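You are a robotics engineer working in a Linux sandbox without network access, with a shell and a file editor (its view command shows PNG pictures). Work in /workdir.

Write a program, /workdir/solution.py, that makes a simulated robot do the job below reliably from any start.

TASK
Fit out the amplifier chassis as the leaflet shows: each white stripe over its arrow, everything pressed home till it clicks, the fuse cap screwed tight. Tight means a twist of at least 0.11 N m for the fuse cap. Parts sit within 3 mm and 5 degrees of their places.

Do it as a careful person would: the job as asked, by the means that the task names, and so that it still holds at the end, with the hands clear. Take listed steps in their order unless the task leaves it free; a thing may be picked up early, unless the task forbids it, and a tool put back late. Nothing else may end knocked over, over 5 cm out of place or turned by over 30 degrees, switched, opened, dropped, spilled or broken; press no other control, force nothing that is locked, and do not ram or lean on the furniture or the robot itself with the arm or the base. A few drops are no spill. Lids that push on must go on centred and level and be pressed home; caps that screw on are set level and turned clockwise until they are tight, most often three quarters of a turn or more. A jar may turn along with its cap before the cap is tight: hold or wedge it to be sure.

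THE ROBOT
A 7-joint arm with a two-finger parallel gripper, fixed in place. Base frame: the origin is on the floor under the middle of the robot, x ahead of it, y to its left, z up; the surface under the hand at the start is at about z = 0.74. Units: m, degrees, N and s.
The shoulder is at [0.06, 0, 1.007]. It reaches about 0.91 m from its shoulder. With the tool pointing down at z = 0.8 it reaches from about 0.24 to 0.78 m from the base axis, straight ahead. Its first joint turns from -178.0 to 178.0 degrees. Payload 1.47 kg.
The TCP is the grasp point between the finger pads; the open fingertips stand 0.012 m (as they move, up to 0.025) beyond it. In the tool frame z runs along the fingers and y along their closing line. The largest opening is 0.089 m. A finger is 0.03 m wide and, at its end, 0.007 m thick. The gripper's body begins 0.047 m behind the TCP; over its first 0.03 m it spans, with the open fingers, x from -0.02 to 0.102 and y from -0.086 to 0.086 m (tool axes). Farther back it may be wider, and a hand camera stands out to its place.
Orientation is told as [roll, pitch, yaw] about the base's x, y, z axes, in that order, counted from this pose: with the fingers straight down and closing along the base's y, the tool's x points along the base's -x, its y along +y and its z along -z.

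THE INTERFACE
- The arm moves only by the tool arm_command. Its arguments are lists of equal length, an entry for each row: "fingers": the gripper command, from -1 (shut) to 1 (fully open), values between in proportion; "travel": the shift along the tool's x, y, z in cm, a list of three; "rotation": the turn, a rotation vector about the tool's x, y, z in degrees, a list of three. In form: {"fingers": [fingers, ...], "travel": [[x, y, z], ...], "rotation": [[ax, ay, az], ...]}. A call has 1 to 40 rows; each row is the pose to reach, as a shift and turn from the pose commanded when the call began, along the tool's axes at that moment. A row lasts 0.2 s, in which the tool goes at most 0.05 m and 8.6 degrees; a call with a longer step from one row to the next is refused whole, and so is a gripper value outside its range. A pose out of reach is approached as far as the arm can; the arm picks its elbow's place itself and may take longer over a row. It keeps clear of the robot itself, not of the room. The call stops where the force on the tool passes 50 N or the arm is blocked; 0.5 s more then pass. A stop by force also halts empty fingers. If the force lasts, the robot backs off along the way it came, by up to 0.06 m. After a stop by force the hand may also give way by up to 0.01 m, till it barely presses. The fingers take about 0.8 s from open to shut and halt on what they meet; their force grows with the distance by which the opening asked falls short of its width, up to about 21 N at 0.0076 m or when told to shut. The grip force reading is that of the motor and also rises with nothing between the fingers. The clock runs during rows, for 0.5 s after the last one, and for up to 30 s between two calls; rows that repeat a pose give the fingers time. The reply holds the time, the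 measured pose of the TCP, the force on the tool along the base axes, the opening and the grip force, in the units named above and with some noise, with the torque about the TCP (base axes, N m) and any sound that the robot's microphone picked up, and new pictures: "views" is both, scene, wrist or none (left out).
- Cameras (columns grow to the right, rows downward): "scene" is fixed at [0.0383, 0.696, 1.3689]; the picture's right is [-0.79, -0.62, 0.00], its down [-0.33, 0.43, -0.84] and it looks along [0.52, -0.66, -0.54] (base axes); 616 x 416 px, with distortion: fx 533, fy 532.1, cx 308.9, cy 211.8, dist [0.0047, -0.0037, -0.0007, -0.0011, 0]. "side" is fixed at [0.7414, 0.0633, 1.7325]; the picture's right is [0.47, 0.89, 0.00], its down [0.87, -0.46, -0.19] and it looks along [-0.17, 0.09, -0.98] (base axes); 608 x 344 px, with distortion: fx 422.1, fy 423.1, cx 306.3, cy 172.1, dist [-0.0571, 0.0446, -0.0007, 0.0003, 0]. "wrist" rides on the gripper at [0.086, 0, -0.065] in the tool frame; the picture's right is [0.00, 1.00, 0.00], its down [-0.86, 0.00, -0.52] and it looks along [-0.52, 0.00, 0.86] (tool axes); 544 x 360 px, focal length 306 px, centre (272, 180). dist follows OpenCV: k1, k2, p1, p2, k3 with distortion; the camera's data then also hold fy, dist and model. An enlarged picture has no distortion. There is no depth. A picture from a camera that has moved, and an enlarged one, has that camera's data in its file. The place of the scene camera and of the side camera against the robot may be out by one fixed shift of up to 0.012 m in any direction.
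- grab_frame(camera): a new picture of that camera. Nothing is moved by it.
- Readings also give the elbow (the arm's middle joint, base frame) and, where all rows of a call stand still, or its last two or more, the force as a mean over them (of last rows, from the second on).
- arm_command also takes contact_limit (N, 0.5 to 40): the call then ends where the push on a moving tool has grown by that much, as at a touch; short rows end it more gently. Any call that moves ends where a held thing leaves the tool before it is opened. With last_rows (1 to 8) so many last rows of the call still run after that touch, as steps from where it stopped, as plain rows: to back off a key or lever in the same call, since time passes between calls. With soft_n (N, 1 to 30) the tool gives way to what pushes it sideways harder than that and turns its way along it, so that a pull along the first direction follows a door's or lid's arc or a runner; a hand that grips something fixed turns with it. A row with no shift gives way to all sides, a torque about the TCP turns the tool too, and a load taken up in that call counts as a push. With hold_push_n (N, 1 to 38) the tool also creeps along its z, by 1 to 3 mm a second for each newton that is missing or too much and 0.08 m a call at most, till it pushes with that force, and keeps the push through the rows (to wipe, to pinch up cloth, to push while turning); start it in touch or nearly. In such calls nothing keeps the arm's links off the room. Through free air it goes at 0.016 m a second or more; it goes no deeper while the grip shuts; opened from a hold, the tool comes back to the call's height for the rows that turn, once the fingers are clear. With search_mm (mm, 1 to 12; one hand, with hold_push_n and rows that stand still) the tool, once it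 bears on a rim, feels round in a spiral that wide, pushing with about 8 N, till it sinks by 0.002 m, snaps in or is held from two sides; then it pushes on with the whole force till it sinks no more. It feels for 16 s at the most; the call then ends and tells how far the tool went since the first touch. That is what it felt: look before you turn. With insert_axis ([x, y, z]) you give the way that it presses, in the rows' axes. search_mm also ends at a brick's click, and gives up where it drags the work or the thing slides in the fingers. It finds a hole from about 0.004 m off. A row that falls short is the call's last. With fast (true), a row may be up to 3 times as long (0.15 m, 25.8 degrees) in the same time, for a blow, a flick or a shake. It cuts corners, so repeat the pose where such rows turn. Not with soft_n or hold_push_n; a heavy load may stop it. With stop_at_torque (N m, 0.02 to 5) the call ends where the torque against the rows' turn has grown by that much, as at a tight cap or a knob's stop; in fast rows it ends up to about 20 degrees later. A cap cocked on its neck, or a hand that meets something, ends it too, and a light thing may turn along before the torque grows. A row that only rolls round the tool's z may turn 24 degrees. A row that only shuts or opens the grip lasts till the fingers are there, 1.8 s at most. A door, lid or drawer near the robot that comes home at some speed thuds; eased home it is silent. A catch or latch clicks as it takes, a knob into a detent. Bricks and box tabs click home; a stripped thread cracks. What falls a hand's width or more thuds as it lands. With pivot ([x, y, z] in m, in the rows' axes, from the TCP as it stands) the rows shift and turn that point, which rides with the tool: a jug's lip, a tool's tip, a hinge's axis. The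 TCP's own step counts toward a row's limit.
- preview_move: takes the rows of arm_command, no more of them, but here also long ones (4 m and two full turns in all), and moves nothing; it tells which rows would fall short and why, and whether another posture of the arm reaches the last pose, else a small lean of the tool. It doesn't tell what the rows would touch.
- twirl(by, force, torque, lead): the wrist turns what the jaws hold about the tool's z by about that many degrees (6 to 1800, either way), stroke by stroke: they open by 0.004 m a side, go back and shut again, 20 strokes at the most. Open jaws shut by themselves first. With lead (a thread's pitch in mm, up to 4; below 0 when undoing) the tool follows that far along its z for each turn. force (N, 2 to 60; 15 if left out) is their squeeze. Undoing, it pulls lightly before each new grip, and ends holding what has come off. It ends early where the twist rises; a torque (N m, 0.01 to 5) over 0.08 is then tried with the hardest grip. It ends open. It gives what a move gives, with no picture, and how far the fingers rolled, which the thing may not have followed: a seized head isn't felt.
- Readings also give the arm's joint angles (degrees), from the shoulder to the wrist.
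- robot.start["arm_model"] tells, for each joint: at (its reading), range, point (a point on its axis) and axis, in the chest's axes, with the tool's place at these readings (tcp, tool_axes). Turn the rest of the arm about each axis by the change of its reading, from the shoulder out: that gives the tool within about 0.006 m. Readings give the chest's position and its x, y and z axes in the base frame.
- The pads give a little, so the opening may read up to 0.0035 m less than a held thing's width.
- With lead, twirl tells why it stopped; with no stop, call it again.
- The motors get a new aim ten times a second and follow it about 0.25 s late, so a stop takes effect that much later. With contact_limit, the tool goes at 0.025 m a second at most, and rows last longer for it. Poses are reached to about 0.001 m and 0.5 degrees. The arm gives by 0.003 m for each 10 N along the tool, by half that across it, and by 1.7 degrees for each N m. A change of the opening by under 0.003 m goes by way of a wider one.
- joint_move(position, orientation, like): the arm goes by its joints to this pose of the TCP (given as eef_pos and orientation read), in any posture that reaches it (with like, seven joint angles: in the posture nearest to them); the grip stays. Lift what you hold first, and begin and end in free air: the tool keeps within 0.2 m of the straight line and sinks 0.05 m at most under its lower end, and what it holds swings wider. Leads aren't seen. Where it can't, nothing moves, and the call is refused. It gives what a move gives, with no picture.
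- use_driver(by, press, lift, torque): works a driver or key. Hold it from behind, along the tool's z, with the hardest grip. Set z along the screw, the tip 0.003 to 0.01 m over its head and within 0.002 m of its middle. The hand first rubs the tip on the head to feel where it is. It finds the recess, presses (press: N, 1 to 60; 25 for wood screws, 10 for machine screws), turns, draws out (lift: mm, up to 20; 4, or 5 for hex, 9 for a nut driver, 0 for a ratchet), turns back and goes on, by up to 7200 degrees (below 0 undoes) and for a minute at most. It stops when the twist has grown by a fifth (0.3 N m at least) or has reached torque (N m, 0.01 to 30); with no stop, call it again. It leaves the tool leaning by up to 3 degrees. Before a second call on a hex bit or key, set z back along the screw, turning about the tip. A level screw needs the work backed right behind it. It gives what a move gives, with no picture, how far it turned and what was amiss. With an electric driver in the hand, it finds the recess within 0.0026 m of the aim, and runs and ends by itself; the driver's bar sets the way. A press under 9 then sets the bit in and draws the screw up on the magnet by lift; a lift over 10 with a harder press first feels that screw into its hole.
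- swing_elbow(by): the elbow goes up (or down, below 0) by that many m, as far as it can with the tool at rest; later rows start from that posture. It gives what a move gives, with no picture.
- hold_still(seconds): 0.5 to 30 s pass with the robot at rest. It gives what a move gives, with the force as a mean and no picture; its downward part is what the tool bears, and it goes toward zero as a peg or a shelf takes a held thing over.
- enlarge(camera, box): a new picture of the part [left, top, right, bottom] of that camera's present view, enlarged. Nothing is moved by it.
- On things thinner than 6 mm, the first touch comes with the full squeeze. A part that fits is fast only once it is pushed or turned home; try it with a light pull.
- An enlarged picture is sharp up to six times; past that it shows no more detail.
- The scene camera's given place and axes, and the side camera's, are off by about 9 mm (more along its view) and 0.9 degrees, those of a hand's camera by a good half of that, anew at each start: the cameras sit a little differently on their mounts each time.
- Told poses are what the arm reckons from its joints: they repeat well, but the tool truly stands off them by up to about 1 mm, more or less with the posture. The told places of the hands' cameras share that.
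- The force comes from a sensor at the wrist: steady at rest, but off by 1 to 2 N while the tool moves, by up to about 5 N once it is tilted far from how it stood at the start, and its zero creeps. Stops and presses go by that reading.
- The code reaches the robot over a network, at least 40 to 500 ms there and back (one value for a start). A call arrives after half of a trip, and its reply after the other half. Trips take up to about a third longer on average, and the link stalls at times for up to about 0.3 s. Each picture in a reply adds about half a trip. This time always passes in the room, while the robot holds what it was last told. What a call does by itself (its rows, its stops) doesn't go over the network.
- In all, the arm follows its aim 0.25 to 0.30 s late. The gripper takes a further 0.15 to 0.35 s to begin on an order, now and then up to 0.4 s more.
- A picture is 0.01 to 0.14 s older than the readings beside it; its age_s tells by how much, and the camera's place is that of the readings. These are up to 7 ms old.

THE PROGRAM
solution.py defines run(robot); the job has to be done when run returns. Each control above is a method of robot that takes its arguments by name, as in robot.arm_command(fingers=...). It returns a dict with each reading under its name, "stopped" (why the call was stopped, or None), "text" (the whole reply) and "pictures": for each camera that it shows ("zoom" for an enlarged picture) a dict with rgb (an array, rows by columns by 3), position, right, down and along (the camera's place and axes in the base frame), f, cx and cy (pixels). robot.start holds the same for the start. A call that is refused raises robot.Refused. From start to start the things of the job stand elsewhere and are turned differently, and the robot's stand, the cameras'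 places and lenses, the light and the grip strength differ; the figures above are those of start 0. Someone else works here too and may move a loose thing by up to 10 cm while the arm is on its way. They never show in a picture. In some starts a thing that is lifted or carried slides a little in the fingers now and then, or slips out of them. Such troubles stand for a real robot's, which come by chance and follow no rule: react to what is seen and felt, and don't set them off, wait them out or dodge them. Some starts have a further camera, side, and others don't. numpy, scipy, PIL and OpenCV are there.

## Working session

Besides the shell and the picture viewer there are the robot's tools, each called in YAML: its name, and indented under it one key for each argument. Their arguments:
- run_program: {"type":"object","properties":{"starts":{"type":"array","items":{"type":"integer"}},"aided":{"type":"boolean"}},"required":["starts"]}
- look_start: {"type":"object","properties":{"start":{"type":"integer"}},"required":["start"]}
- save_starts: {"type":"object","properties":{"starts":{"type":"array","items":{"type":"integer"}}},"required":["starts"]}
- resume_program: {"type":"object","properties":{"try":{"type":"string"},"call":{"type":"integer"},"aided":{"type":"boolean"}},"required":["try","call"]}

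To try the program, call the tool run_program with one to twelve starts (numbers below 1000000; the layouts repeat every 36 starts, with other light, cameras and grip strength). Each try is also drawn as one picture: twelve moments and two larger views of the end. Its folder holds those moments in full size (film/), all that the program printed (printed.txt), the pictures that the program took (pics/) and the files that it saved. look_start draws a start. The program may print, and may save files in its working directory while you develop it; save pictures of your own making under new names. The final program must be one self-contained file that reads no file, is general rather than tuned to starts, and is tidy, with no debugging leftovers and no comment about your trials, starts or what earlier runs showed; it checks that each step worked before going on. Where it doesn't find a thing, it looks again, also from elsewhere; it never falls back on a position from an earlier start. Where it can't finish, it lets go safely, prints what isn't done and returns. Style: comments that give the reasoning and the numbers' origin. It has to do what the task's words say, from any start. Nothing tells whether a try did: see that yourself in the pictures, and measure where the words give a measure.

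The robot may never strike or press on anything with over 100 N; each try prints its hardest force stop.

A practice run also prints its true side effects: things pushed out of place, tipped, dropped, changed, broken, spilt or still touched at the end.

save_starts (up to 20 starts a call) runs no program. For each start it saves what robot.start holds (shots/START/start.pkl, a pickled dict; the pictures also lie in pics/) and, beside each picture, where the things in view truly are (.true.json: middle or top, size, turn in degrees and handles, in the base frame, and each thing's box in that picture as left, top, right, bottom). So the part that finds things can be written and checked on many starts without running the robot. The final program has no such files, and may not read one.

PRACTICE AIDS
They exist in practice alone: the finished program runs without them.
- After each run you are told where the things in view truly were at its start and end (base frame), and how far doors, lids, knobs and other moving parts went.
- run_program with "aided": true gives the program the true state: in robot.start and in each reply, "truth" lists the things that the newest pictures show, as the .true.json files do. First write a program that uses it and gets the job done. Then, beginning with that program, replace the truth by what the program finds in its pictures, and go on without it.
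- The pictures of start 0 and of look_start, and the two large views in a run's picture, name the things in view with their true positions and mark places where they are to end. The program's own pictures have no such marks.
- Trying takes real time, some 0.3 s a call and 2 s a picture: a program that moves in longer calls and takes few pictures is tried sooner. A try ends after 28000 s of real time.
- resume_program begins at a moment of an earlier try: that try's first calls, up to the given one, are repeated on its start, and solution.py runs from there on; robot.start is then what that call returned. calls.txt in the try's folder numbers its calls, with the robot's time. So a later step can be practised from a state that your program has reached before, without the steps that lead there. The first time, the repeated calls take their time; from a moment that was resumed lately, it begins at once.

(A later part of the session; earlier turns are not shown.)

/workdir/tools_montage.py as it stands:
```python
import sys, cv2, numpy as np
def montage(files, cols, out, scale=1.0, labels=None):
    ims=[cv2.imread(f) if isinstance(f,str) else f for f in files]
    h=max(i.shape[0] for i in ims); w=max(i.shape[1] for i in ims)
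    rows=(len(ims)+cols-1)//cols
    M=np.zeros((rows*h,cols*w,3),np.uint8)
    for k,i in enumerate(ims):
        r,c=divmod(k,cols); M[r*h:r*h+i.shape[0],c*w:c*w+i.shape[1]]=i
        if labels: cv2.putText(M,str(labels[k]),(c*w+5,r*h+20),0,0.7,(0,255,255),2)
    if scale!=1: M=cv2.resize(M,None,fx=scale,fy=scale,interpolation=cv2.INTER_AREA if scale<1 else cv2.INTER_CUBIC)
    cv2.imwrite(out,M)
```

```bash
cd /workdir; cat truth.py; cat ba.py; cat ov.py; cat mont.py; cat exp/e6.py; ls runs; ls shots | head -60; df -h /workdir | tail -1
```

```text
import json,pickle,os
def things(i):
    T={}
    for c in ['scene','wrist','side']:
        f=f'/workdir/shots/{i}/pics/000_{c}.true.json'
        if not os.path.exists(f): continue
        for x in json.load(open(f))['things']:
            T[(x['name'],tuple(x.get('centre',x.get('top',[0,0,0]))))]=x
    return [T[k] for k in sorted(T)]
def start(i): return pickle.load(open(f'/workdir/shots/{i}/start.pkl','rb'))
import pickle,glob
from explib import *
from scipy.optimize import least_squares
d='runs/005_start0/'
def camT(p): return pose(p['position'],np.c_[p['right'],p['down'],p['along']])
def sockets(p):
    g=cv2.cvtColor(p['rgb'],cv2.COLOR_RGB2GRAY); out=[]
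    m=(g>165).astype(np.uint8)
    cs,h=cv2.findContours(m,cv2.RETR_CCOMP,cv2.CHAIN_APPROX_NONE)
    for i,c in enumerate(cs):
        if h[0][i][3]!=-1: continue
        ch=[cs[j] for j in range(len(cs)) if h[0][j][3]==i and cv2.contourArea(cs[j])>6]
        if len(ch)!=9: continue
        ch.sort(key=cv2.contourArea); pts=[]
        for k in ch[:8]:
            M=cv2.moments(k); pts.append([M['m10']/M['m00'],M['m01']/M['m00']])
        out.append(np.array(pts))
    return out
def back(p,u,z):
    r=p['along']+np.outer((u[:,0]-p['cx'])/p['f'],p['right'])+np.outer((u[:,1]-p['cy'])/p['f'],p['down'])
    return p['position']+r*((z-p['position'][2])/r[:,2])[:,None]
obs=[]
S0=np.array([[0.53,0.23],[0.53,0.166],[0.53,0.105],[0.53,0.045],[0.53,-0.015],[0.61,0.166]])+[0.005,0]
for f in sorted(glob.glob(d+'c?[ab].pkl'))+[d+'sock.pkl',d+'sock2.pkl']:
    k=pickle.load(open(f,'rb')); p=k['pic']
    for s in sockets(p):
        W=back(p,s,0.805); c=W.mean(0); j=np.argmin(np.linalg.norm(S0-c[:2],axis=1))
        ang=np.degrees(np.arctan2(*(W-c)[:,1::-1].T)); idx=np.round((ang-22.5)/45).astype(int)%8
        ok=len(set(idx))==8 and np.ptp(np.linalg.norm(W-c,axis=1))<0.001
        print(f,j,c,ok,np.linalg.norm(W-c,axis=1).mean())
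        if ok: obs.append((p,j,s,idx))
print(len(obs))
def model(x):
    X=pose(x[:3],Rot.from_rotvec(x[3:6]).as_matrix()); return X,x[6:18].reshape(6,2),x[18],x[19],x[20],x[21:23],x[23]
def res(x,fix):
    X,S,z,r,a,off,fs=model(x); o=[]
    for p,j,s,idx in obs:
        C=camT(p)@X; an=np.radians(22.5+45*idx)+a
        P=np.c_[S[j,0]+r*np.cos(an),S[j,1]+r*np.sin(an),np.full(8,z)]
        Q=(P-C[:3,3])@C[:3,:3]
        o.append((np.c_[p['cx']+p['f']*(1+fs)*Q[:,0]/Q[:,2],p['cy']+p['f']*(1+fs)*Q[:,1]/Q[:,2]]+off-s).ravel()*Q[0,2]/p['f']*1000)
    return np.r_[np.concatenate(o),fix*x[23]*1e5,(x[21:23]+0.5)*1e3]
for fix in(1,0):
    r=least_squares(res,np.r_[np.zeros(6),S0.ravel(),0.805,0.009,0,0,0,0],args=(fix,),x_scale='jac')
    X,S,z,rr,a,off,fs=model(r.x); print('rms mm',np.sqrt(np.mean(r.fun**2)),r.x[:3]*1000,np.degrees(r.x[3:6]),z,rr,np.degrees(a),off,fs)
    print(S,(S-S[2])@rot([0,0,1],np.degrees(a))[:2,:2]*1000)
    if fix: np.save('tmp/X0.npy',X); print(np.round(r.fun[:-3].reshape(-1,8,2).mean(1),2).T)
import pickle,glob
from explib import *
from tools_montage import montage
d='runs/005_start0/'
X=np.load('tmp/X0.npy')
def camT(p): return pose(p['position'],np.c_[p['right'],p['down'],p['along']])
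def proj(p,P,X=X):
    C=camT(p)@X; Q=(np.atleast_2d(P)-C[:3,3])@C[:3,:3]
    return np.c_[p['cx']-.5+p['f']*Q[:,0]/Q[:,2],p['cy']-.5+p['f']*Q[:,1]/Q[:,2]]
def ray(p,u):
    C=camT(p)@X; return C[:3,3],unit(C[:3,:3]@[(u[0]-p['cx']+.5)/p['f'],(u[1]-p['cy']+.5)/p['f'],1])
def tri(*pu):
    A=np.zeros((3,3));b=np.zeros(3)
    for p,u in pu:
        o,r=ray(p,u); M=np.eye(3)-np.outer(r,r); A+=M; b+=M@o
    return np.linalg.solve(A,b)
L=lambda n,d=d:pickle.load(open(d+n+'.pkl','rb'))['pic']
CH=pose([0.5686,0.1043,0.74],rot([0,0,1],-90+0.11))
def circ(c,r,n=48): a=np.linspace(0,2*np.pi,n); return np.array(c)+r*np.c_[np.cos(a),np.sin(a),0*a]
def box(x0,x1,y0,y1,z0,z1):
    return [np.array([[x0,y0,z],[x1,y0,z],[x1,y1,z],[x0,y1,z],[x0,y0,z]]) for z in(z0,z1)]+[np.array([[x,y,z0],[x,y,z1]]) for x in(x0,x1) for y in(y0,y1)]
def draw(p,curves,T=np.eye(4),s=2,X=X,g=0.6):
    im=cv2.resize((255*(p['rgb'][:,:,::-1]/255.)**g).astype(np.uint8),None,fx=s,fy=s,interpolation=cv2.INTER_CUBIC)
    for c in curves:
        u=(proj(p,c@T[:3,:3].T+T[:3,3],X)+.5)*s-.5; cv2.polylines(im,[(u*16).astype(np.int32)],False,(0,0,255),1,cv2.LINE_AA,4)
    return im
if __name__=='__main__':
    h1,h2=L('holder'),L('holder2')
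    print(inv(CH)@np.r_[tri((h1,(305,249)),(h2,(919-616,234)),(L('c4a'),(679-544,1170-1080)),(L('c3a'),(667-544,964-720))),1])
    print('arrow tip',inv(CH)@np.r_[tri((L('sock'),(1535-1232,33)),(L('c4a'),(727-544,1393-1080)),(L('c3a'),(886-544,1030-720))),1])
    cv=[circ([-0.122,0.04,0.080],0.007),circ([-0.122,0.04,0.080],0.0045),circ([-0.122,0.04,0.07],0.011),circ([-0.122,0.04,0.055],0.011)]
    cv+=[circ([-0.125,-0.04,z],0.0165) for z in(0.055,0.072)]+box(-.16,.16,-.08,.08,0,0.055)+box(-0.01,0.04,0.028,0.052,0.055,0.1)+box(0.07,0.15,0.025,0.055,0.055,0.116)
    montage([draw(L(n),cv,CH,s=1.7) for n in['holder','c3a','c0','c3','c4','c1']],2,'tmp/a.png')
import sys,glob
from tools_montage import montage
import os
d=sys.argv[1]
if d=='.': d=sorted(glob.glob('/workdir/runs/*'))[-1]
names=sys.argv[4:]
fs=[]
for n in names: fs+=sorted(glob.glob(f'{d}/{n}.png'))
montage(fs,int(sys.argv[2]),sys.argv[3],labels=[os.path.basename(f)[:-4] for f in fs])
def view(P,dist,lean,roll):
    az=np.degrees(np.arctan2(P[1],P[0]-0.06))
    R=rot([0,0,1],az)@rot([0,1,0],-lean)@rot([0,0,1],180+roll)@R0; c=np.radians(31.04)
    return pose(np.array(P)-R@[-np.sin(c),0,np.cos(c)]*dist-R@[0.086,0,-0.065],R)
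def run(robot):
    t0=time.time(); a=Arm(robot); a.kin=Kin(robot.start); seen={}
    c=a.thing('amplifier chassis'); C=np.r_[c['centre'][:2],0.81]
    if a.T[2,3]<1.08: a.shift([0,0,1.08-a.T[2,3]])
    a.move(a.T@pose([0,0,0],rot([0,0,1],-a.q[6])))
    try: go(a,a.T)
    except robot.Refused as e: print('REFUSED',a.q)
    az=np.arctan2(C[1],C[0]-0.06)
    for i,r in enumerate((0.40,0.58,0.76)):
        for j,t in enumerate((-0.26,0,0.26)[::1 if i%2==0 else -1]):
            b=az+t/max(r,0.45); T=view([0.06+r*np.cos(b),r*np.sin(b),0.74],0.43,31,0)
            a.move(T,step=0.048,hold=1); a.snap('s%d%d'%(i,j))
            for t in a.truth:
                if t['name'] in('short valve','tall valve','rectifier valve','capacitor can','valve shield','fuse cap','fuse'):
                    seen[(t['name'],round(t['centre'][0],2),round(t['centre'][1],2))]=t
    for k,(lean,roll) in enumerate([(15,-90),(25,0),(15,90)]):
        T=view(C,0.36,lean,roll); a.move(T,step=0.048,hold=2); a.zoom_at('cal%d'%k,'wrist',C,0.13)
    for n,t in enumerate(sorted(seen.values(),key=lambda t:np.arctan2(t['centre'][1],t['centre'][0]-.06))):
        P=np.array(t['centre']); far=np.hypot(P[0]-.06,P[1])>0.7
        for k,(lean,roll) in enumerate([(35 if far else 31,0),(33 if far else 12,55 if n%2 else -55)]):
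            T=view(P,0.28,lean,roll)
            if a.kin.ik(T)[1][0]>1e-3: continue
            a.move(T,step=0.048,hold=1); a.zoom_at('p%d_%s_%d'%(n,t['name'].replace(' ',''),k),'wrist',P,0.065)
003_start0
004_start0
005_start0
006_start0
008_start0
009_start0
009_start1
009_start10
009_start11
009_start2
009_start3
009_start4
009_start5
009_start6
009_start7
009_start8
009_start9
010_start12
010_start13
010_start14
010_start15
010_start16
010_start17
010_start18
010_start19
010_start2
010_start36
010_start39
010_start6
0
1
10
1000
11
12
13
14
15
16
17
18
19
2
20
21
22
23
24
25
26
27
28
29
3
30
31
32
33
34
35
36
37
4
40
5
50025
6
61
62
7
72
8
9
/dev/vda        252G  2.3G   79G   3% /
```

View /workdir/start0/pics/000_scene.png

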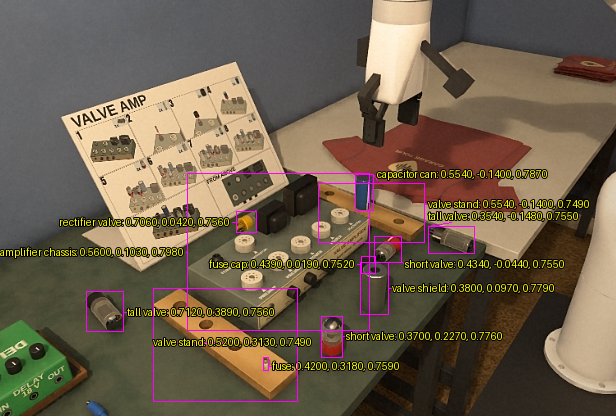

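```bash
cd /workdir; ls runs/010_start12; python3 mont.py runs/010_start12 4 tmp/a.png 'p*'; python3 mont.py runs/010_start12 3 tmp/b.png 's??' 'cal?'
```

```text
cal0.pkl
cal0.png
cal1.pkl
cal1.png
cal2.pkl
cal2.png
calls.txt
film
film.png
p0_tallvalve_0.pkl
p0_tallvalve_0.png
p0_tallvalve_1.pkl
p0_tallvalve_1.png
p1_shortvalve_0.pkl
p1_shortvalve_0.png
p1_shortvalve_1.pkl
p1_shortvalve_1.png
p2_valveshield_0.pkl
p2_valveshield_0.png
p2_valveshield_1.pkl
p2_valveshield_1.png
p3_fusecap_0.pkl
p3_fusecap_0.png
p3_fusecap_1.pkl
p3_fusecap_1.png
p4_capacitorcan_0.pkl
p4_capacitorcan_0.png
p4_capacitorcan_1.pkl
p4_capacitorcan_1.png
p5_shortvalve_0.pkl
p5_shortvalve_0.png
p5_shortvalve_1.pkl
p5_shortvalve_1.png
p6_tallvalve_0.pkl
p6_tallvalve_0.png
p6_tallvalve_1.pkl
p6_tallvalve_1.png
p7_fuse_0.pkl
p7_fuse_0.png
p7_fuse_1.pkl
p7_fuse_1.png
p8_rectifiervalve_0.pkl
p8_rectifiervalve_0.png
p8_rectifiervalve_1.pkl
p8_rectifiervalve_1.png
pics
printed.txt
s00.pkl
s00.png
s01.pkl
s01.png
s02.pkl
s02.png
s10.pkl
s10.png
s11.pkl
s11.png
s12.pkl
s12.png
s20.pkl
s20.png
s21.pkl
s21.png
s22.pkl
s22.png
solution.py
```

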